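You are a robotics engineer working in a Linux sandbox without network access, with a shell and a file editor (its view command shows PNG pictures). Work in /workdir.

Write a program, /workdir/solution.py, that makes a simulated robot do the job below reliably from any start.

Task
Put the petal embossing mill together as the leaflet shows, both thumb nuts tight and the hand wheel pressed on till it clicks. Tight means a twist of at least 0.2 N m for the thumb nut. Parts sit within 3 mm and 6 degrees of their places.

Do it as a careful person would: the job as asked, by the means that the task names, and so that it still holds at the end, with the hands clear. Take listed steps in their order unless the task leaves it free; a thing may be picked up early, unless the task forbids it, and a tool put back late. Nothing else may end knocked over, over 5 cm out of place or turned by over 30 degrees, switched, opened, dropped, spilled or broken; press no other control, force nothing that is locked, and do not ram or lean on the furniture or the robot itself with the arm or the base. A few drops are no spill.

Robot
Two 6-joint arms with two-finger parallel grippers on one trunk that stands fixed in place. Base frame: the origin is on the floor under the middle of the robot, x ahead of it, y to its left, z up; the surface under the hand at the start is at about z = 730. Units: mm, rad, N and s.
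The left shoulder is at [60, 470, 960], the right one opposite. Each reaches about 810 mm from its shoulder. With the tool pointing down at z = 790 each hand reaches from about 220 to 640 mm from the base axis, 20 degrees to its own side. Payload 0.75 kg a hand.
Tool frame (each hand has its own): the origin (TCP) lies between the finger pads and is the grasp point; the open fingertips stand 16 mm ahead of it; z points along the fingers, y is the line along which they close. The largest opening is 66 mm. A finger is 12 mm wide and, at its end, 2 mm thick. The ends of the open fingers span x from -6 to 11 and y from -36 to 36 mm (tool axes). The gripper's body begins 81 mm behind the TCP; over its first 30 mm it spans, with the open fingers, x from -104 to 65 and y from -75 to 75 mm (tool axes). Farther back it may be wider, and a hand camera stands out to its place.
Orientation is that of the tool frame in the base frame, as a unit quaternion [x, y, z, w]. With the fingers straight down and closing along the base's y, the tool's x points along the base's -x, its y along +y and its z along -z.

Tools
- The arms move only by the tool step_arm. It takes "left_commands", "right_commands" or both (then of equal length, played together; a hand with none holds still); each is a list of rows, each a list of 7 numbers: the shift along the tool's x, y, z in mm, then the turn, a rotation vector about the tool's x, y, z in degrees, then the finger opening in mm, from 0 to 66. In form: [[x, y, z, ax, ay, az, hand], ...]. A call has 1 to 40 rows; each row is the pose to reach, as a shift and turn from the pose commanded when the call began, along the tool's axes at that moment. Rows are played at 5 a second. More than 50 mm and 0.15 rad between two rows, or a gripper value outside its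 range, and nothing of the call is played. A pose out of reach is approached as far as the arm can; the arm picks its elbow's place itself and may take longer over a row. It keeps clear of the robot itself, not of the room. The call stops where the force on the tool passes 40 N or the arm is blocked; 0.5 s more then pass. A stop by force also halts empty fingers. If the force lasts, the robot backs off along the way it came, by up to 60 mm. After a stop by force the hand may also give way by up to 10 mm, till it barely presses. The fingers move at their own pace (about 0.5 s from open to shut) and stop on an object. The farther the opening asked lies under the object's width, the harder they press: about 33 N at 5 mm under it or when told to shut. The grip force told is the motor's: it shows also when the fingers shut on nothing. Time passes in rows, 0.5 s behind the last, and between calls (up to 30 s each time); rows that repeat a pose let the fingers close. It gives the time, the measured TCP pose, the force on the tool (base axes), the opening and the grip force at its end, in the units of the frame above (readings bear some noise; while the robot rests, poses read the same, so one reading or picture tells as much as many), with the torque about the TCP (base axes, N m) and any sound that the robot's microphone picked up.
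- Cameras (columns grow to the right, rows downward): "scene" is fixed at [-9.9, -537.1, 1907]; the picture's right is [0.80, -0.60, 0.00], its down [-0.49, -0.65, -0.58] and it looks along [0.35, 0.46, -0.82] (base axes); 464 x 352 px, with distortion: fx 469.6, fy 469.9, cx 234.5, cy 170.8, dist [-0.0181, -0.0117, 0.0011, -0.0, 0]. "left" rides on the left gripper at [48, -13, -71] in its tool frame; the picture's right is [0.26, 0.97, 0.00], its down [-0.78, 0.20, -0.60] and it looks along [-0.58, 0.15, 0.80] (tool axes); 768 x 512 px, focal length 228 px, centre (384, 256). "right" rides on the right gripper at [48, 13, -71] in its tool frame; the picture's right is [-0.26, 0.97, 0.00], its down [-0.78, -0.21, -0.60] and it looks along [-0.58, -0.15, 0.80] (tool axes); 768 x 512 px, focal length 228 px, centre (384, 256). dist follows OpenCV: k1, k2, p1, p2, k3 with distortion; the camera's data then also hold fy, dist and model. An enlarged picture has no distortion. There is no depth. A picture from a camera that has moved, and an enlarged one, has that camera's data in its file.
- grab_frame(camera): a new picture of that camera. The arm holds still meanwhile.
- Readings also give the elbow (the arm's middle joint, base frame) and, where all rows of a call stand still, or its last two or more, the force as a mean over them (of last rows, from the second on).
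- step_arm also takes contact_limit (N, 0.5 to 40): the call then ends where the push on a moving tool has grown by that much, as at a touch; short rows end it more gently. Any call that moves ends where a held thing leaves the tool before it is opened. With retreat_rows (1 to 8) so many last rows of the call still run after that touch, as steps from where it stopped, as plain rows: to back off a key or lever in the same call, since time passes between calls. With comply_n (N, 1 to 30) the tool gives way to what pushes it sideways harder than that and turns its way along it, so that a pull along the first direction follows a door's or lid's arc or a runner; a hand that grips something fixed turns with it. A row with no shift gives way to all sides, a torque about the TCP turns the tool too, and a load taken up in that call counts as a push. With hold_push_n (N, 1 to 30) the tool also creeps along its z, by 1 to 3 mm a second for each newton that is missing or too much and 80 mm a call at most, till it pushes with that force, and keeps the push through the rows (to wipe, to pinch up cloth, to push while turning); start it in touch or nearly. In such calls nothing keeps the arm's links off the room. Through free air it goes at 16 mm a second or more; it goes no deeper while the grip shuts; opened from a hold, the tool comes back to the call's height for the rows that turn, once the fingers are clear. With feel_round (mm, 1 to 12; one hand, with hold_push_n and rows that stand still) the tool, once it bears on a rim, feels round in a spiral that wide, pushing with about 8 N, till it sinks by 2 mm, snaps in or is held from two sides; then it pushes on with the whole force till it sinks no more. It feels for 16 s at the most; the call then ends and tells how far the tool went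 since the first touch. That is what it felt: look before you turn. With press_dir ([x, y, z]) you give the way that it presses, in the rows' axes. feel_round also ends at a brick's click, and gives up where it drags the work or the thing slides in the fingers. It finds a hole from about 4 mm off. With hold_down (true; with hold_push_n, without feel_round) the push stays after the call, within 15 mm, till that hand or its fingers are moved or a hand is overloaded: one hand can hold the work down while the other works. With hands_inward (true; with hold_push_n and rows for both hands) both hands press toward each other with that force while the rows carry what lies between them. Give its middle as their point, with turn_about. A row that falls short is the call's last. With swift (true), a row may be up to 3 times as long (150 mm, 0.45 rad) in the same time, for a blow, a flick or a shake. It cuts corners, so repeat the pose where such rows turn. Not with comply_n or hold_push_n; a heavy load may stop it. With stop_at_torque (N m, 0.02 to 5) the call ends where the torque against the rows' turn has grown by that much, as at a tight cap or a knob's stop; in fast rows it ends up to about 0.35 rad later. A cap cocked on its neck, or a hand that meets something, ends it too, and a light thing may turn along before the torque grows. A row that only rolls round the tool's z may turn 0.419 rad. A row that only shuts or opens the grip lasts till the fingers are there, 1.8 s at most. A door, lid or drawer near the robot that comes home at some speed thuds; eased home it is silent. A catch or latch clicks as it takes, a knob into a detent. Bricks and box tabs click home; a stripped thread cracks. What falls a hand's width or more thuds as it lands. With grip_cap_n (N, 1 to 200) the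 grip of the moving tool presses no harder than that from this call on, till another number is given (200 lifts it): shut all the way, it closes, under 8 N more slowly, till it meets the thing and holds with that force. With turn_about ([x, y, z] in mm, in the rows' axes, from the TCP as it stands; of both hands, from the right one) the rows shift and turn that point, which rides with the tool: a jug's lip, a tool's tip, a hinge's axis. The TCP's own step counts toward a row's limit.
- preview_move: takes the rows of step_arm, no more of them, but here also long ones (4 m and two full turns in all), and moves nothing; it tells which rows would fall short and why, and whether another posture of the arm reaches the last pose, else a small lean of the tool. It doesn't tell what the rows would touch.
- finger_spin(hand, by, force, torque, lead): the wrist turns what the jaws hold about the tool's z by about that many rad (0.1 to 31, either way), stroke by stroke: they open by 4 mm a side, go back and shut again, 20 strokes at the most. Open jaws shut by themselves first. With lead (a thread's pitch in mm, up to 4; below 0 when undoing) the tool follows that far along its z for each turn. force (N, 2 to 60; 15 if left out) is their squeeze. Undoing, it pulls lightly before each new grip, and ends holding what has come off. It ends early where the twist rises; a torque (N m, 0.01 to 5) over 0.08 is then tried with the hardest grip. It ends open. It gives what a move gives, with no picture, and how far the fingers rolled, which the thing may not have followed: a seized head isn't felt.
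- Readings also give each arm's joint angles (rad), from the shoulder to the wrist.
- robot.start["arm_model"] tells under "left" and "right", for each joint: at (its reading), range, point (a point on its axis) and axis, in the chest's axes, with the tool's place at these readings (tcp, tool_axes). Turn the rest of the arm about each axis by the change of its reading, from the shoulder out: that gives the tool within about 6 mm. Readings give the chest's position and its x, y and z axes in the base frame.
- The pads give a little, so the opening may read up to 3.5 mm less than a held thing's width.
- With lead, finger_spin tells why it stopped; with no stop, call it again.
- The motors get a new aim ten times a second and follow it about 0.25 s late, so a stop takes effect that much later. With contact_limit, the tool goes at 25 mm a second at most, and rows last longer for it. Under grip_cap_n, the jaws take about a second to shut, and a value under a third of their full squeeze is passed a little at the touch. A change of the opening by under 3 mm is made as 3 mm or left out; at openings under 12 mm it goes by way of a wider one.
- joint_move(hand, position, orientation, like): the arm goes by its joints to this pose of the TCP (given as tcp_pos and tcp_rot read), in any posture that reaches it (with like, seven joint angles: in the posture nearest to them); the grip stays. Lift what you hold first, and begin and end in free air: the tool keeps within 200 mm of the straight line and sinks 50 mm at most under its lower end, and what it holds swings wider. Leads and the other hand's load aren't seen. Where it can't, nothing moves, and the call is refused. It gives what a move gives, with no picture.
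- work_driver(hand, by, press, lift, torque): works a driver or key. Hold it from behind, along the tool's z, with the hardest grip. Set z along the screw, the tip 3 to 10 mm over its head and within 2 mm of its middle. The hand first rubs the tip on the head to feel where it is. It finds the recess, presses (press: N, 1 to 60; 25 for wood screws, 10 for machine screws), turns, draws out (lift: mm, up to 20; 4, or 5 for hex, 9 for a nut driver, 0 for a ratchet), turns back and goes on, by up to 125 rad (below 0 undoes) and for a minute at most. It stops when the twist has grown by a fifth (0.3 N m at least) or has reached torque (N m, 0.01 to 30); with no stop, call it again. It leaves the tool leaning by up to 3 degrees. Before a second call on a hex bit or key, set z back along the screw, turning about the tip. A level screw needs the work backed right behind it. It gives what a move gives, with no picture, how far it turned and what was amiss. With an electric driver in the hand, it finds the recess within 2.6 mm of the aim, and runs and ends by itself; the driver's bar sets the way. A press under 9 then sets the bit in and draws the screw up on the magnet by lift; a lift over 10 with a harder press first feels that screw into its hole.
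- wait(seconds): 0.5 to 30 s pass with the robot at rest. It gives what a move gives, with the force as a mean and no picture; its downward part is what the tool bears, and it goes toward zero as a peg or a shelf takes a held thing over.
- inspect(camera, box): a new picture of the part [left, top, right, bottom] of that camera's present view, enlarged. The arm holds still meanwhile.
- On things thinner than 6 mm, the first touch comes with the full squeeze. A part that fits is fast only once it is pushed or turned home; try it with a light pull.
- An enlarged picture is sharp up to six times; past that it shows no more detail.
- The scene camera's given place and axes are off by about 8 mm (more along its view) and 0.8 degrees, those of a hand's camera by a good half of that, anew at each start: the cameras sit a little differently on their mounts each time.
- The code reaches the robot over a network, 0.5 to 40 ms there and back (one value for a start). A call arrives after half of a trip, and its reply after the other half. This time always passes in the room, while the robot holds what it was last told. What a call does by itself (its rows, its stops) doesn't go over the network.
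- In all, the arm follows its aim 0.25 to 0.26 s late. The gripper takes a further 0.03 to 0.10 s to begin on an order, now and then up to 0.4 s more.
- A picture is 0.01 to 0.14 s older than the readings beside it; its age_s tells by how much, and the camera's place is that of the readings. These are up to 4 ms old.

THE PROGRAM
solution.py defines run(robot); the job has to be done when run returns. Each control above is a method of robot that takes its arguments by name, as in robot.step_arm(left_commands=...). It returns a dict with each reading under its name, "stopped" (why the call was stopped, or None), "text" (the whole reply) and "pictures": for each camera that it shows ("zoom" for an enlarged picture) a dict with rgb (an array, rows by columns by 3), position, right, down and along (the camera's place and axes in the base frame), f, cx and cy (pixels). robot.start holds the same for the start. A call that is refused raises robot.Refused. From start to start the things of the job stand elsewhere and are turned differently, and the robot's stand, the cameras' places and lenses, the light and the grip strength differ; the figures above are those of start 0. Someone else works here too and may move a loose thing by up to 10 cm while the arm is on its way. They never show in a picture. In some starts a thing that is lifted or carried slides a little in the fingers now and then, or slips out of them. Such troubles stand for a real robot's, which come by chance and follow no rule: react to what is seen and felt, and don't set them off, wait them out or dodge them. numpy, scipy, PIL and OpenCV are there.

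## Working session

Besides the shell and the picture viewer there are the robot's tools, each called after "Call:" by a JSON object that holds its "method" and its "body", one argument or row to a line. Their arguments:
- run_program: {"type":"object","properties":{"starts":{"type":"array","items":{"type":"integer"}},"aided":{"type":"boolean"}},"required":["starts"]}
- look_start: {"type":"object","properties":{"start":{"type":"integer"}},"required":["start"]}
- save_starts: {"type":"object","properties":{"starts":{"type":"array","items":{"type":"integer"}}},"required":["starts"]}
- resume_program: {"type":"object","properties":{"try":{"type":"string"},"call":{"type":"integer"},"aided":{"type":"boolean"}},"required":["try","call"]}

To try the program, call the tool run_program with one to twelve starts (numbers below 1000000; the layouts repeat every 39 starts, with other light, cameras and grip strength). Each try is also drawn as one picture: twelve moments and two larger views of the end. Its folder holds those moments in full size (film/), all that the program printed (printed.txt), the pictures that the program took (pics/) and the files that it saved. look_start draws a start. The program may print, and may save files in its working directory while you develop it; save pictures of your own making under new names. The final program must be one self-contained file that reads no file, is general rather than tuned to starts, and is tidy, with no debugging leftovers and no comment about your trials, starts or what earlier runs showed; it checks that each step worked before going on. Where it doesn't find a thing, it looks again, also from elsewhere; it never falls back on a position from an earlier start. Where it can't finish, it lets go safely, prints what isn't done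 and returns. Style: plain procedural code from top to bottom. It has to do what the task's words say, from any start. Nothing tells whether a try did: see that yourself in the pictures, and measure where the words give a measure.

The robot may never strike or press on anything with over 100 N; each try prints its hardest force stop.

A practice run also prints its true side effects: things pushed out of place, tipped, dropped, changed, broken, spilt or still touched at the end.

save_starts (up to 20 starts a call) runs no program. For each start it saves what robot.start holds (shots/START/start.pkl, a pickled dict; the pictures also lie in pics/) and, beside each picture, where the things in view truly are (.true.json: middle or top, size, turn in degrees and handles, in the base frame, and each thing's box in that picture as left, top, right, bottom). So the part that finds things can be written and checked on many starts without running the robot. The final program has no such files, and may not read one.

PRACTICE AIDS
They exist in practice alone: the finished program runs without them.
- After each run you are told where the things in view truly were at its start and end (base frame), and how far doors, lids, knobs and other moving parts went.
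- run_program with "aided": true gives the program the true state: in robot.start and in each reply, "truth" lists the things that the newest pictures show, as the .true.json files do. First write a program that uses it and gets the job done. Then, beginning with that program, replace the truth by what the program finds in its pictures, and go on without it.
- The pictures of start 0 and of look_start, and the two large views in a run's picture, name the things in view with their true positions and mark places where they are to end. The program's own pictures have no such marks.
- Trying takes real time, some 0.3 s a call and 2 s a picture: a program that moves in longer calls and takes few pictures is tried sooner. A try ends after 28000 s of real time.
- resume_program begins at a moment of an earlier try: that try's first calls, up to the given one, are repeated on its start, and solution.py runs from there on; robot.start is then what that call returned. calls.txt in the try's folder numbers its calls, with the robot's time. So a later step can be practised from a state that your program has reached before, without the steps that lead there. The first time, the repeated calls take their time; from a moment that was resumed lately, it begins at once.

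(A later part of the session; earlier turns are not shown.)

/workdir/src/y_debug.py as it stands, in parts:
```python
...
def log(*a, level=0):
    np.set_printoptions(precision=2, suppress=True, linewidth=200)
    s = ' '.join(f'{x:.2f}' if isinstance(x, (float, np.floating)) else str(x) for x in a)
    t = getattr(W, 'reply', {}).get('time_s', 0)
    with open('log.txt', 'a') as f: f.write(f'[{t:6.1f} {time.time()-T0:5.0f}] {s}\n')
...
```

```bash
cd /workdir; python - <<'EOF'
import re,glob,collections,numpy as np
D=collections.defaultdict(list); C=collections.defaultdict(list)
for s in (0,1,2,3,5,10,11,14,16,18,19):
    n=0;k=None
    for l in open(f'runs/029_start{s}/log.txt'):
        l=re.sub(r'^\[.*?\] ','',l)
        if 'coax' in l: n+=1
        m=re.match(r' pushed (\w+ \w+) of \d+ left (\S+)',l)
        if m: C[m[1]].append(f'{s}:{n}c/{float(m[2]):.1f}'); n=0
        m=re.match(r' seat (\w+ \w+) (.*)',l)
        if m:
            v=np.array([float(x) for x in re.findall(r'-?\d+\.?\d*',m[2])]); D[m[1]].append(f'{s}:{v[0]:.2f}/{np.linalg.norm(v[1:4]):.1f}/{np.linalg.norm(v[4:7]):.1f}')
for k in D: print(k,'\n  seat',' '.join(D[k]),'\n  push',' '.join(C[k]))
EOF
```

```text
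rubber roller 
  seat 0:0.81/0.7/0.5 1:0.79/1.2/0.4 2:0.84/0.9/0.2 3:0.77/0.7/0.5 5:0.79/0.7/0.6 10:0.83/1.0/0.3 11:0.82/0.9/0.2 14:0.77/0.9/0.7 16:0.79/1.2/0.6 18:0.74/0.9/0.9 19:0.80/1.1/0.4 
  push 0:0c/0.5 1:0c/0.3 2:0c/0.6 3:0c/0.6 5:0c/0.2 10:0c/0.7 11:0c/0.3 14:0c/0.2 16:0c/0.2 18:0c/0.4 19:0c/0.0
bearing block 
  seat 0:0.76/0.5/0.4 0:0.81/0.6/0.2 1:0.68/0.9/0.9 1:0.73/0.6/3.4 2:0.92/1.5/1.6 2:0.86/0.3/0.3 3:0.77/0.2/0.3 3:0.73/1.2/1.9 5:0.79/0.6/0.4 5:0.77/1.0/1.9 10:0.78/0.4/0.1 10:0.92/1.5/2.9 11:0.78/1.3/1.3 11:0.87/0.7/0.5 14:0.74/0.5/0.3 14:0.83/0.5/1.6 16:0.77/0.5/0.3 16:0.82/0.4/0.4 18:0.66/1.5/1.1 18:0.70/0.6/0.7 19:0.81/0.9/0.5 19:0.81/0.7/0.1 
  push 0:1c/0.3 0:0c/-0.1 1:0c/-0.3 1:0c/0.3 2:0c/-0.1 2:0c/-0.1 3:0c/0.2 3:2c/0.2 5:12c/4.3 5:0c/0.2 5:2c/0.1 10:0c/0.7 10:0c/0.7 11:0c/-0.1 11:12c/0.0 14:0c/-0.0 14:0c/-0.1 16:0c/-0.4 16:0c/-0.2 18:0c/-0.5 18:0c/0.0 19:0c/0.3 19:0c/0.3
brass roller 
  seat 0:0.67/1.4/0.4 1:0.75/2.0/0.5 2:0.75/1.6/0.3 3:0.76/1.9/0.7 5:0.79/1.6/0.6 10:0.73/1.9/0.7 11:0.74/1.3/0.2 14:0.79/1.7/0.7 16:0.75/1.6/0.6 18:0.65/1.0/0.2 19:0.78/1.7/0.7 
  push 0:4c/1.2 1:0c/1.3 2:0c/1.0 3:0c/0.7 5:0c/0.9 10:0c/1.4 11:2c/1.4 14:0c/0.7 16:0c/0.5 18:1c/1.1 19:0c/0.8
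pressure block 
  seat 0:0.85/0.8/1.4 0:0.82/1.0/1.9 1:0.77/0.3/1.2 1:0.83/0.9/1.4 2:0.86/0.6/1.4 2:0.92/1.0/1.3 3:0.84/1.0/4.0 5:0.87/0.9/1.9 5:0.87/0.6/1.8 10:0.86/0.3/1.3 10:0.82/0.5/1.8 11:0.90/0.4/1.2 11:0.88/0.6/1.0 14:0.79/0.6/1.4 14:0.93/1.5/0.6 16:0.90/1.6/0.7 16:0.84/0.7/1.1 18:0.79/0.9/3.3 18:0.76/0.8/2.2 19:0.88/0.7/1.2 19:0.83/0.8/1.2 
  push 0:0c/1.1 0:0c/0.1 1:0c/-0.8 1:0c/-0.3 2:0c/-0.4 2:0c/-0.5 3:12c/-0.1 5:0c/-1.0 5:0c/-0.5 10:1c/-0.1 10:0c/-0.7 11:0c/-0.4 11:0c/-0.1 14:0c/-0.8 14:18c/1.6 16:0c/-0.9 16:0c/-0.4 18:0c/-0.9 18:0c/0.6 19:0c/-0.5 19:0c/-0.6
bridge plate 
  seat 0:0.97/1.8/0.1 1:0.96/1.2/0.4 2:0.97/0.5/0.6 5:0.98/1.1/0.2 10:0.97/1.0/0.3 11:0.98/1.4/0.5 14:0.94/1.4/0.5 16:0.97/0.8/0.4 18:0.95/1.6/0.2 19:0.98/1.3/0.4 
  push 0:0c/0.3 1:0c/0.5 2:0c/0.3 5:0c/0.2 10:0c/0.9 11:0c/0.7 14:0c/0.2 16:0c/0.1 18:0c/0.5 19:0c/0.3
thumb nut 
  seat 0:0.84/1.3/0.2 0:0.97/1.3/0.3 0:0.73/1.5/1.0 0:0.92/0.5/0.2 1:0.95/1.0/0.2 1:0.97/0.5/0.3 1:0.95/0.5/0.1 1:0.95/0.6/0.3 2:0.94/1.7/0.2 2:0.94/1.7/0.4 2:1.01/0.6/0.2 2:0.94/1.2/0.2 5:0.92/1.3/0.4 5:0.90/1.3/0.2 5:1.00/1.2/0.3 5:0.99/0.8/0.2 10:0.97/1.8/0.1 10:0.94/0.9/0.4 10:0.93/0.8/0.2 10:0.91/0.7/0.2 11:0.95/1.6/0.1 11:0.63/5.6/17.2 11:0.94/3.2/0.1 11:0.92/1.5/0.1 11:0.95/1.2/0.1 11:0.98/0.8/0.0 14:1.00/1.0/0.1 14:0.91/1.7/0.3 14:0.78/1.6/0.3 14:0.97/1.0/0.3 16:0.98/0.8/0.2 16:0.96/1.2/0.2 16:1.01/1.0/0.2 16:0.94/0.7/0.3 18:0.81/1.2/0.3 18:0.88/1.4/0.1 18:0.87/0.5/0.3 18:0.88/0.2/0.2 19:0.94/1.1/0.3 19:0.94/1.1/0.2 19:0.96/0.7/0.2 19:0.98/0.8/0.1 
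  push 0:0c/0.6 0:0c/0.2 1:0c/0.1 1:0c/0.2 2:0c/0.7 2:0c/0.2 5:0c/0.3 5:0c/0.7 10:0c/0.7 10:12c/0.2 11:0c/0.9 11:0c/0.1 14:0c/-0.2 14:0c/0.6 16:0c/0.2 16:12c/1.8 18:0c/0.2 18:0c/-0.3 19:0c/0.3 19:0c/0.1
hand wheel 
  seat 0:0.91/1.9/0.1 1:0.86/1.7/0.6 2:0.87/1.5/0.6 5:0.92/1.7/0.3 10:0.83/0.7/0.6 11:0.81/0.4/0.3 14:0.93/0.6/0.3 16:0.87/2.5/0.3 16:0.89/2.1/0.5 18:0.89/1.5/0.3 19:0.86/0.6/0.3 
  push 0:8c/4.2 1:4c/2.5 2:0c/1.4 5:3c/0.8 10:6c/2.5 11:0c/2.5 14:3c/1.5 16:9c/5.1 16:2c/3.6 16:16c/5.2 16:1c/2.0 18:15c/5.2 18:7c/3.3 19:30c/11.6 19:9c/2.1
feed table 
  seat 0:0.77/2.1/0.6 1:0.77/1.2/0.9 2:0.83/1.5/0.8 5:0.77/1.2/1.5 10:0.75/1.1/0.7 11:0.78/1.6/1.0 14:0.76/0.8/0.9 16:0.76/1.2/0.7 18:0.71/1.0/0.9 19:0.78/1.4/0.8 
  push 0:0c/-0.8 1:0c/-1.4 2:0c/-0.5 5:0c/-1.2 10:0c/-0.7 11:0c/-0.7 14:0c/-0.8 16:0c/-0.9 18:0c/-0.6 19:0c/-0.9
```

```bash
cd /workdir; grep -n "seat" runs/029_start11/log.txt | sed -n '17,28p' | cut -c1-140; cat dev/mont.py; grep " seat brass" runs/029_start*/log.txt | cut -d']' -f2- | head -11
```

```text
351:[ 416.1   847] direct pressure block ('left', np.float64(1.2488176853584285)) seat [0.88  inf]
397:[ 446.0   916]   show 103 v103 seat 0.90
398:[ 446.0   916]  seat pressure block 0.90 [ 0.26 -0.31 -0.06] [ 0.25 -1.16  0.02]
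401:[ 447.4   918] direct pressure block None seat [1.52  inf]
422:[ 486.4   983] direct pressure block ('left', np.float64(2.0050090691051112)) seat [1.52  inf]
468:[ 527.4  1065]   show 121 v119 seat 0.88
469:[ 527.4  1065]  seat pressure block 0.88 [ 0.48 -0.36 -0.04] [ 0.   -0.99  0.04]
472:[ 528.8  1067] direct bridge plate ('left', np.float64(0.38875833260238496)) seat [0.19  inf]
529:[ 569.5  1152]   show 139 v134 seat 0.98
530:[ 569.5  1152]  seat bridge plate 0.98 [ 0.57 -0.87  0.88] [ 0.06 -0.43 -0.21]
533:[ 570.9  1155] direct thumb nut None seat [0.04  inf]
554:[ 610.8  1229] direct thumb nut ('left', np.float64(0.8685815312585236)) seat [0.04  inf]
import cv2,numpy as np
def mont(ims,cols,fn,w=None):
    if w: ims=[cv2.resize(i,(w,int(w*i.shape[0]/i.shape[1])),interpolation=cv2.INTER_AREA) for i in ims]
    H=max(i.shape[0] for i in ims); W=max(i.shape[1] for i in ims)
    rows=(len(ims)+cols-1)//cols
    M=np.zeros((H*rows,W*cols,3),np.uint8)
    for k,i in enumerate(ims): M[k//cols*H:k//cols*H+i.shape[0],k%cols*W:k%cols*W+i.shape[1]]=i
    cv2.imwrite(fn,M)
def bgr(p,tag=None,g=0.75):
    im=(255*(p['rgb'][:,:,::-1]/255.)**g).astype(np.uint8).copy()
    if tag: cv2.putText(im,tag,(5,20),0,0.6,(0,255,255),1,cv2.LINE_AA)
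    return im
def plots(panels,fn,cols=3,w=440,h=300):
    ims=[]
    for title,curves in panels:
        im=np.full((h,w,3),255,np.uint8)
        xs=np.concatenate([np.asarray(c[0],float) for c in curves]); ys=np.concatenate([np.asarray(c[1],float) for c in curves])
        x0,x1,y0,y1=xs.min(),xs.max()+1e-9,ys.min(),ys.max()+1e-9
        f=lambda x,y:(int(45+(x-x0)/(x1-x0)*(w-55)),int(h-22-(y-y0)/(y1-y0)*(h-45)))
        for k in range(5):
            x=x0+(x1-x0)*k/4; y=y0+(y1-y0)*k/4
            cv2.line(im,f(x,y0),f(x,y1),(225,225,225)); cv2.line(im,f(x0,y),f(x1,y),(225,225,225))
            cv2.putText(im,f'{x:.3g}',(f(x,y0)[0]-18,h-6),0,0.38,(0,0,0),1,cv2.LINE_AA); cv2.putText(im,f'{y:.3g}',(1,f(x0,y)[1]+4),0,0.38,(0,0,0),1,cv2.LINE_AA)
        for c,col in zip(curves,[(200,0,0),(0,0,220),(0,150,0),(0,140,220),(150,0,150),(100,100,100)]*3):
            P=[f(x,y) for x,y in zip(c[0],c[1])]
            if len(c)<3: cv2.polylines(im,[np.array(P)],False,col,1,cv2.LINE_AA)
            for p in P: cv2.circle(im,p,2,col,-1)
        cv2.putText(im,title,(50,15),0,0.5,(0,0,0),1,cv2.LINE_AA); ims.append(im)
    mont(ims,cols,fn)
  seat brass roller 0.67 [-0.85  0.83  0.65] [ 0.3  -0.    0.23]
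  seat brass roller 0.75 [-0.34 -0.1   1.97] [ 0.49  0.01 -0.07]
  seat brass roller 0.73 [0.25 0.93 1.58] [-0.73 -0.01  0.17]
  seat brass roller 0.74 [-1.03  0.03  0.87] [0.21 0.   0.02]
  seat brass roller 0.79 [-1.28  0.16  1.14] [-0.6   0.01 -0.39]
  seat brass roller 0.75 [-0.34 -0.66  1.42] [-0.36  0.   -0.52]
  seat brass roller 0.65 [ 0.34 -0.71  0.67] [ 0.06  0.   -0.14]
  seat brass roller 0.78 [0.3  0.23 1.67] [ 0.6   0.   -0.31]
  seat brass roller 0.75 [0.12 0.98 1.26] [-0.3   0.    0.17]
  seat brass roller 0.76 [-1.31 -0.59  1.21] [-0.67  0.01 -0.28]
  seat brass roller 0.79 [-0.88  0.96  0.98] [-0.57 -0.   -0.15]
```

```bash
cd /workdir; ls; wc -l src/*.py; cat build.sh; cat src/a_geom.py src/b_models.py
```

```text
__pycache__
build.sh
dev
pics
runs
shots
solution.py
src
start0
   152 src/a_geom.py
   256 src/b_models.py
   184 src/c_vision.py
   302 src/d_motion.py
   407 src/e_world.py
   212 src/f_plan.py
   307 src/g_steps.py
   110 src/h_finish.py
    54 src/y_debug.py
    40 src/z_exp10.py
    26 src/z_exp11.py
    45 src/z_exp12.py
    38 src/z_exp4.py
    41 src/z_exp5.py
    39 src/z_exp6.py
    65 src/z_exp7.py
    45 src/z_exp8.py
    26 src/z_exp9.py
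    23 src/z_test1.py
    23 src/z_test2.py
  2395 total
#!/bin/bash
# usage: build.sh z_file
cd /workdir/src; cat [a-h]_*.py y_debug.py $1 > ../solution.py; python -m py_compile ../solution.py && wc -l ../solution.py
"""Assembles the petal embossing mill with two arms, guided by the hand cameras.

Every part has an edge model that is fitted to the pictures. The frame serves as the
calibration target for the arms, a grasp search finds a way from where a part lies to
its seat, and the last millimetres are steered by seeing part and frame in one picture.
Mill coordinates: origin on the board under the rollers, x away from the feed socket,
y along the rollers away from the hand wheel. Units: mm, rad, N.
"""
from types import SimpleNamespace as Record

import cv2
import numpy as np
from scipy.spatial import ConvexHull
from scipy.spatial.transform import Rotation

DEG = np.pi / 180
X, Y, Z = np.eye(3)


class Trouble(Exception):
    """A step did not go as planned."""


# ---------------------------------------------------------------- poses

def unit(v):
    return np.asarray(v, float) / np.linalg.norm(v, axis=-1, keepdims=True)


def turn(v):
    """Rotation matrices from rotation vectors."""
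    v = np.asarray(v, float)
    return Rotation.from_rotvec(v.reshape(-1, 3)).as_matrix().reshape(v.shape + (3,))


def rotvec(R):
    return Rotation.from_matrix(R[..., :3, :3].reshape(-1, 3, 3)).as_rotvec().reshape(R.shape[:-2] + (3,))


def pose(R=np.eye(3), p=np.zeros(3)):
    T = np.zeros(np.broadcast_shapes(np.shape(R)[:-2], np.shape(p)[:-1]) + (4, 4))
    T[..., :3, :3], T[..., :3, 3], T[..., 3, 3] = R, p, 1
    return T


def shift(p):
    return pose(p=p)


def spin(v):
    return pose(turn(v))


def inv(T):
    R = T[..., :3, :3].swapaxes(-1, -2)
    return pose(R, -(R @ T[..., :3, 3:])[..., 0])


def carry(T, points):
    return np.asarray(points, float) @ T[..., :3, :3].swapaxes(-1, -2) + T[..., None, :3, 3]


def nudge(T, d, centre):
    """T turned by d[3:] about a centre and shifted by d[:3]."""
    R = turn(d[3:])
    return pose(R, centre - R @ centre + d[:3]) @ T


def gap(A, B):
    """The shift and turn that lead from pose A to pose B, in the axes they are given in."""
    return np.r_[B[:3, 3] - A[:3, 3], rotvec(B[:3, :3] @ A[:3, :3].T)]


def between(A, B, s):
    d, s = gap(A, B), np.asarray(s, float)[..., None]
    return pose(turn(s * d[3:]) @ A[:3, :3], A[:3, 3] + s * d[:3])


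def arc(T, centre, angle):
    """Poses that take T round an upright axis through centre, at most six degrees apart."""
    return shift(centre) @ spin(np.outer(np.linspace(0, angle, int(abs(angle) / (6 * DEG)) + 2), Z)) @ shift(-centre) @ T


def align(a, b):
    """The shortest turn from direction a to direction b."""
    c = np.cross(a, b)
    return turn(c / (np.linalg.norm(c) + 1e-12) * np.arctan2(np.linalg.norm(c), a @ b))


def pointing(yaw, tilt=0.0, roll=0.0):
    """Tool axes with the fingers down, leaning by tilt toward the compass direction yaw."""
    return turn(np.multiply.outer(yaw, Z)) @ turn(np.multiply.outer(np.pi - tilt, Y)) @ turn(np.multiply.outer(roll, Z))


# ---------------------------------------------------------------- arm kinematics

SIDE = {'left': 1, 'right': -1}
UPPER, FORE, HAND, KINK = 305.9, 300.0, 199.7, 0.1974
LIMIT_LOW = np.array([-3.03, -1.79, 0.3, -3.03, 0.04, -3.04])
LIMIT_HIGH = np.array([3.03, 1.215, 3.08, 3.03, 2.18, 3.04])
JOINT_LOW = LIMIT_LOW + [0.1, 0.1, 0.22, 0.1, 0.15, 0.1]
JOINT_HIGH = LIMIT_HIGH - [0.1, 0.03, 0.1, 0.1, 0.08, 0.1]
CAMERA_MOUNT = {'left': pose(turn(np.array([-31.16, -23.98, 72.4]) * DEG), [48.0, -12.6, -70.8]),
                'right': pose(turn(np.array([-25.69, -33.39, 100.79]) * DEG), [48.0, 12.9, -70.6])}


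def shoulder(h):
    return np.array([60.0, 470.0 * SIDE[h], 960.0])


def links(h, q):
    """Joint axes, elbow, wrist and tool pose for joint angles q."""
    s, q = SIDE[h], np.moveaxis(np.asarray(q, float), -1, 0)[..., None]
    waist = turn(-s * q[0] * Z)
    upper = waist @ turn((q[1] + KINK) * Y)
    fore = upper @ turn((q[2] - KINK) * Y) @ turn(-s * q[3] * Z)
    tool = fore @ turn(q[4] * Y) @ turn(-s * q[5] * Z)
    elbow = shoulder(h) + UPPER * upper[..., 2]
    wrist = elbow + FORE * fore[..., 2]
    axes = np.stack([-s * waist[..., 2], waist[..., 1], waist[..., 1], -s * fore[..., 2], fore[..., 1], -s * tool[..., 2]], -2)
    return axes, elbow, wrist, pose(tool, wrist + HAND * tool[..., 2])


def forward(h, q):
    return links(h, q)[3]


def lever_arms(h, q):
    """How the tool's position changes with each joint."""
    axes, elbow, wrist, T = links(h, q)
    return np.cross(axes, T[:3, 3] - np.array([shoulder(h), shoulder(h), elbow, elbow, wrist, wrist])).T


def backward(h, T):
    """Joint angles for tool poses; out of reach, the elbow comes out straight."""
    s = SIDE[h]
    w = T[..., :3, 3] - HAND * T[..., :3, 2] - shoulder(h)
    bend = np.arccos(np.clip(((w * w).sum(-1) - UPPER ** 2 - FORE ** 2) / (2 * UPPER * FORE), -1, 1))
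    azimuth = np.arctan2(w[..., 1], w[..., 0])
    lean = np.arctan2(np.hypot(w[..., 0], w[..., 1]), w[..., 2]) - np.arctan2(FORE * np.sin(bend), UPPER + FORE * np.cos(bend))
    M = turn(np.multiply.outer(-lean - bend, Y)) @ turn(np.multiply.outer(-azimuth, Z)) @ T[..., :3, :3]
    return np.stack([-s * azimuth, lean - KINK, bend + KINK, -s * np.arctan2(M[..., 1, 2], M[..., 0, 2]),
                     np.arccos(np.clip(M[..., 2, 2], -1, 1)), -s * np.arctan2(M[..., 2, 1], -M[..., 2, 0])], -1)


def weight_torques(h, q, load=0.0):
    """Torques (N m) that the arm's weight and a load (kg) put on the joints."""
    axes, elbow, wrist, T = links(h, q)
    base = shoulder(h) + 0 * elbow
    pivots = np.stack([base, base, elbow, elbow, wrist, wrist], -2)
    masses = [(0.8, (base + elbow) / 2, 2), (0.9, (elbow + wrist) / 2, 3), (1.0, wrist + 80 * T[..., :3, 2], 6), (load, T[..., :3, 3], 6)]
    return sum(-0.00981 * m * np.cross(axes, at[..., None, :] - pivots)[..., 2] * (np.arange(6) < n) for m, at, n in masses)


# ---------------------------------------------------------------- shapes, built from convex pieces

def box(x0, x1, y0, y1, z0, z1):
    return np.array([[x, y, z] for x in (x0, x1) for y in (y0, y1) for z in (z0, z1)], float)


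def ring(r, z, n=32, x=0.0, y=0.0):
    a = np.arange(n) * 2 * np.pi / n
    return np.c_[x + r * np.cos(a), y + r * np.sin(a), np.full(n, float(z))]


def lathe(profile, n=32, x=0.0, y=0.0):
    return np.vstack([ring(r, z, n, x, y) for r, z in profile])


def prism(outline, axis, a, b):
    return np.vstack([np.insert(np.array(outline, float), axis, v, axis=1) for v in (a, b)])


def along_y(points):
    return points[:, [0, 2, 1]]


def distance(model, points):
    """How far points lie outside a shape; below zero inside it."""
    return np.maximum.reduceat(points @ model.planes[:, :3].T + model.planes[:, 3], model.first, axis=1).min(1)


def solid(pieces):
    planes = [np.unique(ConvexHull(P).equations.round(5), axis=0) for P in pieces]
    corners = np.vstack(pieces)
    low, high = corners.min(0), corners.max(0)
    return Record(pieces=pieces, planes=np.vstack(planes), first=np.cumsum([0] + [len(p) for p in planes[:-1]]),
                  corners=corners, low=low, high=high, centre=(low + high) / 2,
                  radius=np.linalg.norm(corners - (low + high) / 2, axis=1).max())


def shape(pieces, holes=(), step=1.5):
    """A solid with samples along its edges. Shallow edges count only where they form the outline."""
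    model, rows = solid(pieces), []
    for P in pieces:
        hull = ConvexHull(P)
        for i, neighbours in enumerate(hull.neighbors):
            for corner, j in enumerate(neighbours):
                n1, n2 = hull.equations[i, :3], hull.equations[j, :3]
                a, b = P[np.delete(hull.simplices[i], corner)]
                length = np.linalg.norm(b - a)
                if j > i and n1 @ n2 < 0.9999 and length > 0.3:
                    n = max(1, round(length / step))
                    rest = np.r_[(b - a) / length, n1, n2, n1 @ n2 > np.cos(20 * DEG), length / n]
                    rows.append(np.c_[a + np.outer((np.arange(n) + 0.5) / n, b - a), np.tile(rest, (n, 1))])
    E = np.vstack(rows)
    u, v = E[:, 6:9], np.cross(E[:, 3:6], E[:, 6:9])
    inside = sum(distance(model, E[:, :3] + 0.12 * (np.cos(a) * u + np.sin(a) * v)) < 0
                 for a in (np.arange(24) + 0.5) * np.pi / 12)
    E = E[(inside < 23) & ((inside != 12) | (E[:, 12] > 0))]
    for rim, normal in holes:
        chord = rim - np.roll(rim, 1, 0)
        rest = np.tile(np.r_[normal, normal, 0], (len(rim), 1))
        E = np.vstack([E, np.c_[rim - chord / 2, unit(chord), rest, np.linalg.norm(chord, axis=1)]])
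    model.at, model.tangent, model.n1, model.n2 = E[:, :3], E[:, 3:6], E[:, 6:9], E[:, 9:12]
    model.shallow, model.length = E[:, 12] > 0, E[:, 13]
    model.skin = model.at[np.unique(np.round(model.at / 6), axis=0, return_index=True)[1]]
    return model


CHEEK_Y, STUD_X, CHEEK_TOP, BRIDGE_TOP, THREAD_TOP, STUD_TOP = 62.1, 19.0, 116.1, 124.1, 130.0, 135.0


def frame_shape():
    arc = np.arange(0, 91, 15) * DEG
    corner = np.array([[np.cos(u) * np.cos(v), np.sin(u) * np.cos(v), np.sin(v)] for u in arc[::6] for v in arc])
    pieces = [np.vstack([[-14, 0, 7.85] + s * ([61.4, 73.4, 5.25] + 2.6 * corner) for s in box(-1, 1, -1, 1, -1, 1)])]
    for s in (1, -1):
        y0, y1 = s * (CHEEK_Y - 6), s * (CHEEK_Y + 6)
        pieces.append(box(-28, 28, y0, y1, 15.7, 52.9))
        for u in (1, -1):
            pieces.append(box(u * 5.4, u * 28, y0, y1, 52.9, 64.4))
            pieces.append(np.vstack([box(u * 10.05, u * 28, y0, y1, 64.4, 113),
                                     box(u * 12, u * 28, y0 + s * 1.45, y1 - s * 1.45, CHEEK_TOP, CHEEK_TOP)]))
        pieces.append(lathe([(2.9, CHEEK_TOP), (2.9, STUD_TOP - 0.8), (2.1, STUD_TOP)], 24, s * STUD_X, s * CHEEK_Y))
        wall = np.array([[0, 15.7], [0, 59.9], [-0.2, 59.9], [-4.06, 57.7], [-4.06, 15.7]])
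        pieces.append(prism((wall + [8.35, 0]) * [s, 1] - [56.2, 0], 1, -14.45, 14.45))
        pieces.append(prism((wall + [14.45, 0]) * [s, 1], 0, -64.55, -47.85))
    return shape(pieces, step=2)


def block_shape(height, notch=None):
    pieces = [prism([[s * 9.55, 0], [s * 9.55, height], [s * 6.4, height], [s * 6.4, 1.4], [s * 7.6, 0]], 0, u * 9.55, u * 14.1)
              for s in (1, -1) for u in (1, -1)]
    pieces.append(prism([[u * x, z] for u in (1, -1) for x, z in ((8.3, 0), (9.55, 1.4), (9.55, notch or height))], 1, -9.55, 9.55))
    if notch:
        pieces += [prism([[u * 9.55, notch], [u * 5.38, notch], [u * 5.38, height - 1.6], [u * 6.8, height], [u * 9.55, height]],
                         1, -9.55, 9.55) for u in (1, -1)]
    return shape(pieces, step=1)


def roller_shape(radius, bevel, collar, long_end=None):
    pieces = [lathe([(radius - bevel, -35), (radius, -35 + bevel), (radius, 35 - bevel), (radius - bevel, 35)], 36)]
    for s, end in ((1, 73), (-1, long_end or 73)):
        pieces.append(lathe([(8, s * 35), (8, s * (collar - 0.5)), (7.5, s * collar)], 24))
        pieces.append(lathe([(5, s * collar), (5, s * (end - 1)), (4, s * end)], 24))
    if long_end:
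        pieces.append(lathe([(7, -74), (7, -77)], 24))
    return shape([along_y(P) for P in pieces], step=2)


def nut_shape():
    return shape([lathe([(12.8, 5), (13.27, 5.45), (13.27, 14.55), (12.8, 15)]), lathe([(7, 0), (7, 5)])],
                 [(ring(3.33, 15, 24), Z), (ring(3.33, 0, 24), -Z)], step=1)


def wheel_shape():
    return shape([along_y(lathe([(24.6, -31.3), (27.6, -28.8), (27.6, -17.9), (25.6, -15.9)], 48)),
                  along_y(lathe([(11, -15.9), (11, -0.8), (10.2, 0)]))], [(along_y(ring(6.8, 0, 24)), Y)])


def feed_shape():
    return shape([box(-25, 25, -29, 29, 30.7, 34.9), box(-4.15, 4.15, -10, 10, 0, 30.7)]
                 + [box(-25, 25, s * 26.75, s * 29, 34.9, 44) for s in (1, -1)])


def bridge_shape():
    return shape([box(-28, 28, -76, 76, 0, 8)],
                 [(ring(4, z, 24, s * STUD_X, s * CHEEK_Y), n) for s in (1, -1) for z, n in ((8, Z), (0, -Z))], step=2)


# ---------------------------------------------------------------- the gripper, in tool axes

PAD = np.array([3.5, 0, 9.0])
FINGER = [np.array([[-0.7, 0, 14.1], [9.3, 0, 14.4], [-0.7, 1.6, 14.1], [9.3, 1.6, 14.4],
                    [-20, 5.4, -40], [19.9, 5.4, -40], [-20, 25.8, -40], [19.9, 25.8, -40]]),
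          box(-21, 31, 5.4, 27, -81, -40)]
BODY = [box(-22, 32, -75, 75, -112, -81), box(36, 67, -30, 30, -92, -62), box(-108, -58, -24, 24, -135, -94),
        box(-60, 36, -30, 30, -200, -108)]


def finger_shape(opening, pieces=1):
    return shape([(P + [0, opening / 2 - 0.1, 0]) * [1, s, 1] for s in (1, -1) for P in FINGER[:pieces]], step=1.2)


def gripper(opening, body_pieces):
    return solid([(P + [0, opening / 2, 0]) * [1, s, 1] for s in (1, -1) for P in FINGER] + BODY[:body_pieces])


def surface(corners, step):
    """Points spread over a piece whose eight corners are given as two rectangles."""
    counts = [int(np.ceil(np.abs(corners[k::2 * k] - corners[::2 * k]).max() / step)) + 1 for k in (4, 2, 1)]
    grid = np.stack(np.meshgrid(*[np.linspace(0, 1, n) for n in counts]), -1).reshape(-1, 3)
    grid = grid[((grid == 0) | (grid == 1)).any(1)]
    weights = np.prod([np.where(box(0, 1, 0, 1, 0, 1)[:, k], grid[:, k:k + 1], 1 - grid[:, k:k + 1]) for k in range(3)], 0)
    return weights @ corners


def finger_slice(z0, z1):
    ends = [FINGER[0][:4] + (FINGER[0][4:] - FINGER[0][:4]) * (14.2 - z) / 54.2 for z in (z0, z1)]
    return np.vstack(ends)


FINGER_SKIN = np.vstack([surface(finger_slice(15.5, -8), 4), surface(finger_slice(-13, -40), 9), surface(FINGER[1], 14)])
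BODY_SKIN = np.vstack([surface(P, 21) for P in BODY])


def hand_skin(opening):
    """Points on the hand, and the room that each of them should have to spare."""
    finger = FINGER_SKIN + [0, opening / 2, 0]
    points = np.vstack([finger, finger * [1, -1, 1], BODY_SKIN])
    return points, np.interp(points[:, 2], [-85, -40, 0], [7, 2.5, 0])


# ---------------------------------------------------------------- the parts

def turns_about(axis, n):
    return spin(np.outer(np.arange(n) * 2 * np.pi / n, axis))


def grasps(model, pinches):
    """Tool poses in the part's axes for pinches (point, closing axis, width, cost), from all sides.

    A pinch of endless cost serves only to fetch a part that is hemmed in.
    """
    poses, widths, costs = [], [], []
    for point, axis, width, cost in pinches:
        for way in (axis, -axis):
            across = np.roll(axis, 1)
            G = pose(np.c_[np.cross(way, across), way, across], point) @ turns_about(Y, 48) @ shift(-PAD)
            points, spare = hand_skin(width + 5)
            room = (distance(model, carry(G, points).reshape(-1, 3)).reshape(len(G), -1) - spare).min(1)
            G = G[room > 1]
            poses.append(G)
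            widths += [width] * len(G)
            costs += [cost] * len(G)
    return np.concatenate(poses), np.array(widths), np.array(costs, float)


def resting(model, downs):
    """Poses in which the part lies on the plane z = 0, one for each face nearest to the given directions."""
    faces = ConvexHull(model.corners).equations
    chosen = [faces[np.argmax(faces[:, :3] @ unit(d))] for d in downs]
    poses = [pose(align(f[:3] + 1e-7 * X, -Z), [0, 0, -f[3]]) for f in chosen]
    return np.array([shift(-carry(T, [model.centre])[0] * [1, 1, 0]) @ T for T in poses])


def kind(name, model, colours, same, downs, pinches, entry, gate, axis=0 * X, steady=1, way=-Z, lifted=0.0, mass=0.03,
         twin=None, crisp=1.0, snap=0.0):
    """What is known of a part: its looks, the turns that leave it the same, how it lies and how it is held.

    It goes into its seat along way: entry mm before the seat it is still clear of the mill, and from gate mm
    on it must be in line. A round part has an axis. So many of its rests are steady enough to lay it down in.
    On its holder it lies lifted mm high. Turned end over end about the point twin, it looks almost the same.
    crisp tells how well its edges show. Its last snap mm go only under a firm push.
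    """
    G, widths, costs = grasps(model, pinches)
    return Record(name=name, model=model, colours=colours, same=same, rests=resting(model, downs), grasps=G, widths=widths,
                  costs=costs, entry=entry, gate=gate, axis=axis, steady=steady, way=way, lifted=lifted, mass=mass, crisp=crisp,
                  snap=snap, twins=[] if twin is None else [nudge(np.eye(4), np.r_[0, 0, 0, np.pi * X], np.array(twin))])


def part_kinds():
    half = turns_about(Z, 2)
    round_y = turns_about(Y, 24)
    roller_pinches = [([0, y, 0], X, 33.2, abs(y) / 12) for y in (0, -12, 12)]
    sides = [-Z, Y, X, Z]
    kinds = [
        kind('rubber roller', roller_shape(16.7, 1, 55, 92), ('dark', 'pale'), round_y, [-Z], roller_pinches, 66, 17, Y,
             lifted=7, mass=0.15, twin=[0, 0, 0]),
        kind('bearing block', block_shape(33, 22.4), ('pale',), half, sides,
             [([0, 0, 16], Y, 19.1, 0), ([0, 0, 17], X, 28.2, 0.6), ([0, 0, 25], X, 28.2, 0.7), ([0, 7, 16.5], Z, 33, 1.5),
              ([0, -7, 16.5], Z, 33, 1.5)], 50, 53, steady=3, twin=[0, 0, 16.5]),
        kind('brass roller', roller_shape(16.4, 0.3, 51.7), ('gold', 'pale'), np.concatenate([round_y, half[1] @ round_y]),
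             [-Z], roller_pinches, 30, 15, Y, lifted=7, mass=0.3),
        kind('pressure block', block_shape(16), ('red',), half, sides,
             [([0, 0, 11.5], Y, 19.1, 0), ([0, 0, 10], X, 28.2, 0.6), ([0, 0, 8], Y, 19.1, 0.8), ([0, 0, 8], Z, 16, 1)],
             17, 20, steady=3, twin=[0, 0, 8]),
        kind('bridge plate', bridge_shape(), ('pale',), half, [-Z],
             [([0, y, 4.5], X, 56, abs(y) / 15) for y in (0, -15, 15)] + [([0, 0, 7.5], X, 56, 2)], 19, 23, lifted=10, mass=0.15),
        kind('thumb nut', nut_shape(), ('gold',), turns_about(Z, 24), [-Z, Z, X], [([0, 0, 10.5], Y, 26.4, 0)], 6, 9, Z,
             steady=3, mass=0.05, crisp=0.8),
        kind('hand wheel', wheel_shape(), ('dark',), round_y, [-Y, -Z, Y - 0.9 * Z],
             [([0, -23.6, 0], X, 54.4, 0)], 17, 20, Y, way=Y, lifted=7, mass=0.08, crisp=0.78, snap=2.0),
        kind('feed table', feed_shape(), ('pale',), half, [-Z, X - 0.7 * Z, Y - 0.7 * Z, Z],
             [([x, 0, 37.5], Y, 58, abs(x) / 20) for x in (0, -10)] + [([0, 0, 34.5], X, 50, 0.8)]
             + [([16, y, 44.6], Y, 2.3, np.inf) for y in (-27.9, 27.9)], 20, 24, mass=0.08)]
    return {k.name: k for k in kinds}


SEATS = [('rubber roller', [0, 0, 57.9]),
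         ('bearing block', [0, CHEEK_Y, 66.4]), ('bearing block', [0, -CHEEK_Y, 66.4]),
         ('brass roller', [0, 0, 93.8]),
         ('pressure block', [0, CHEEK_Y, 99.4]), ('pressure block', [0, -CHEEK_Y, 99.4]),
         ('bridge plate', [0, 0, CHEEK_TOP]),
         ('thumb nut', [STUD_X, CHEEK_Y, THREAD_TOP]), ('thumb nut', [-STUD_X, -CHEEK_Y, THREAD_TOP]),
         ('hand wheel', [0, -76, 57.9]),
         ('feed table', [-56.2, 0, 40.0])]
```

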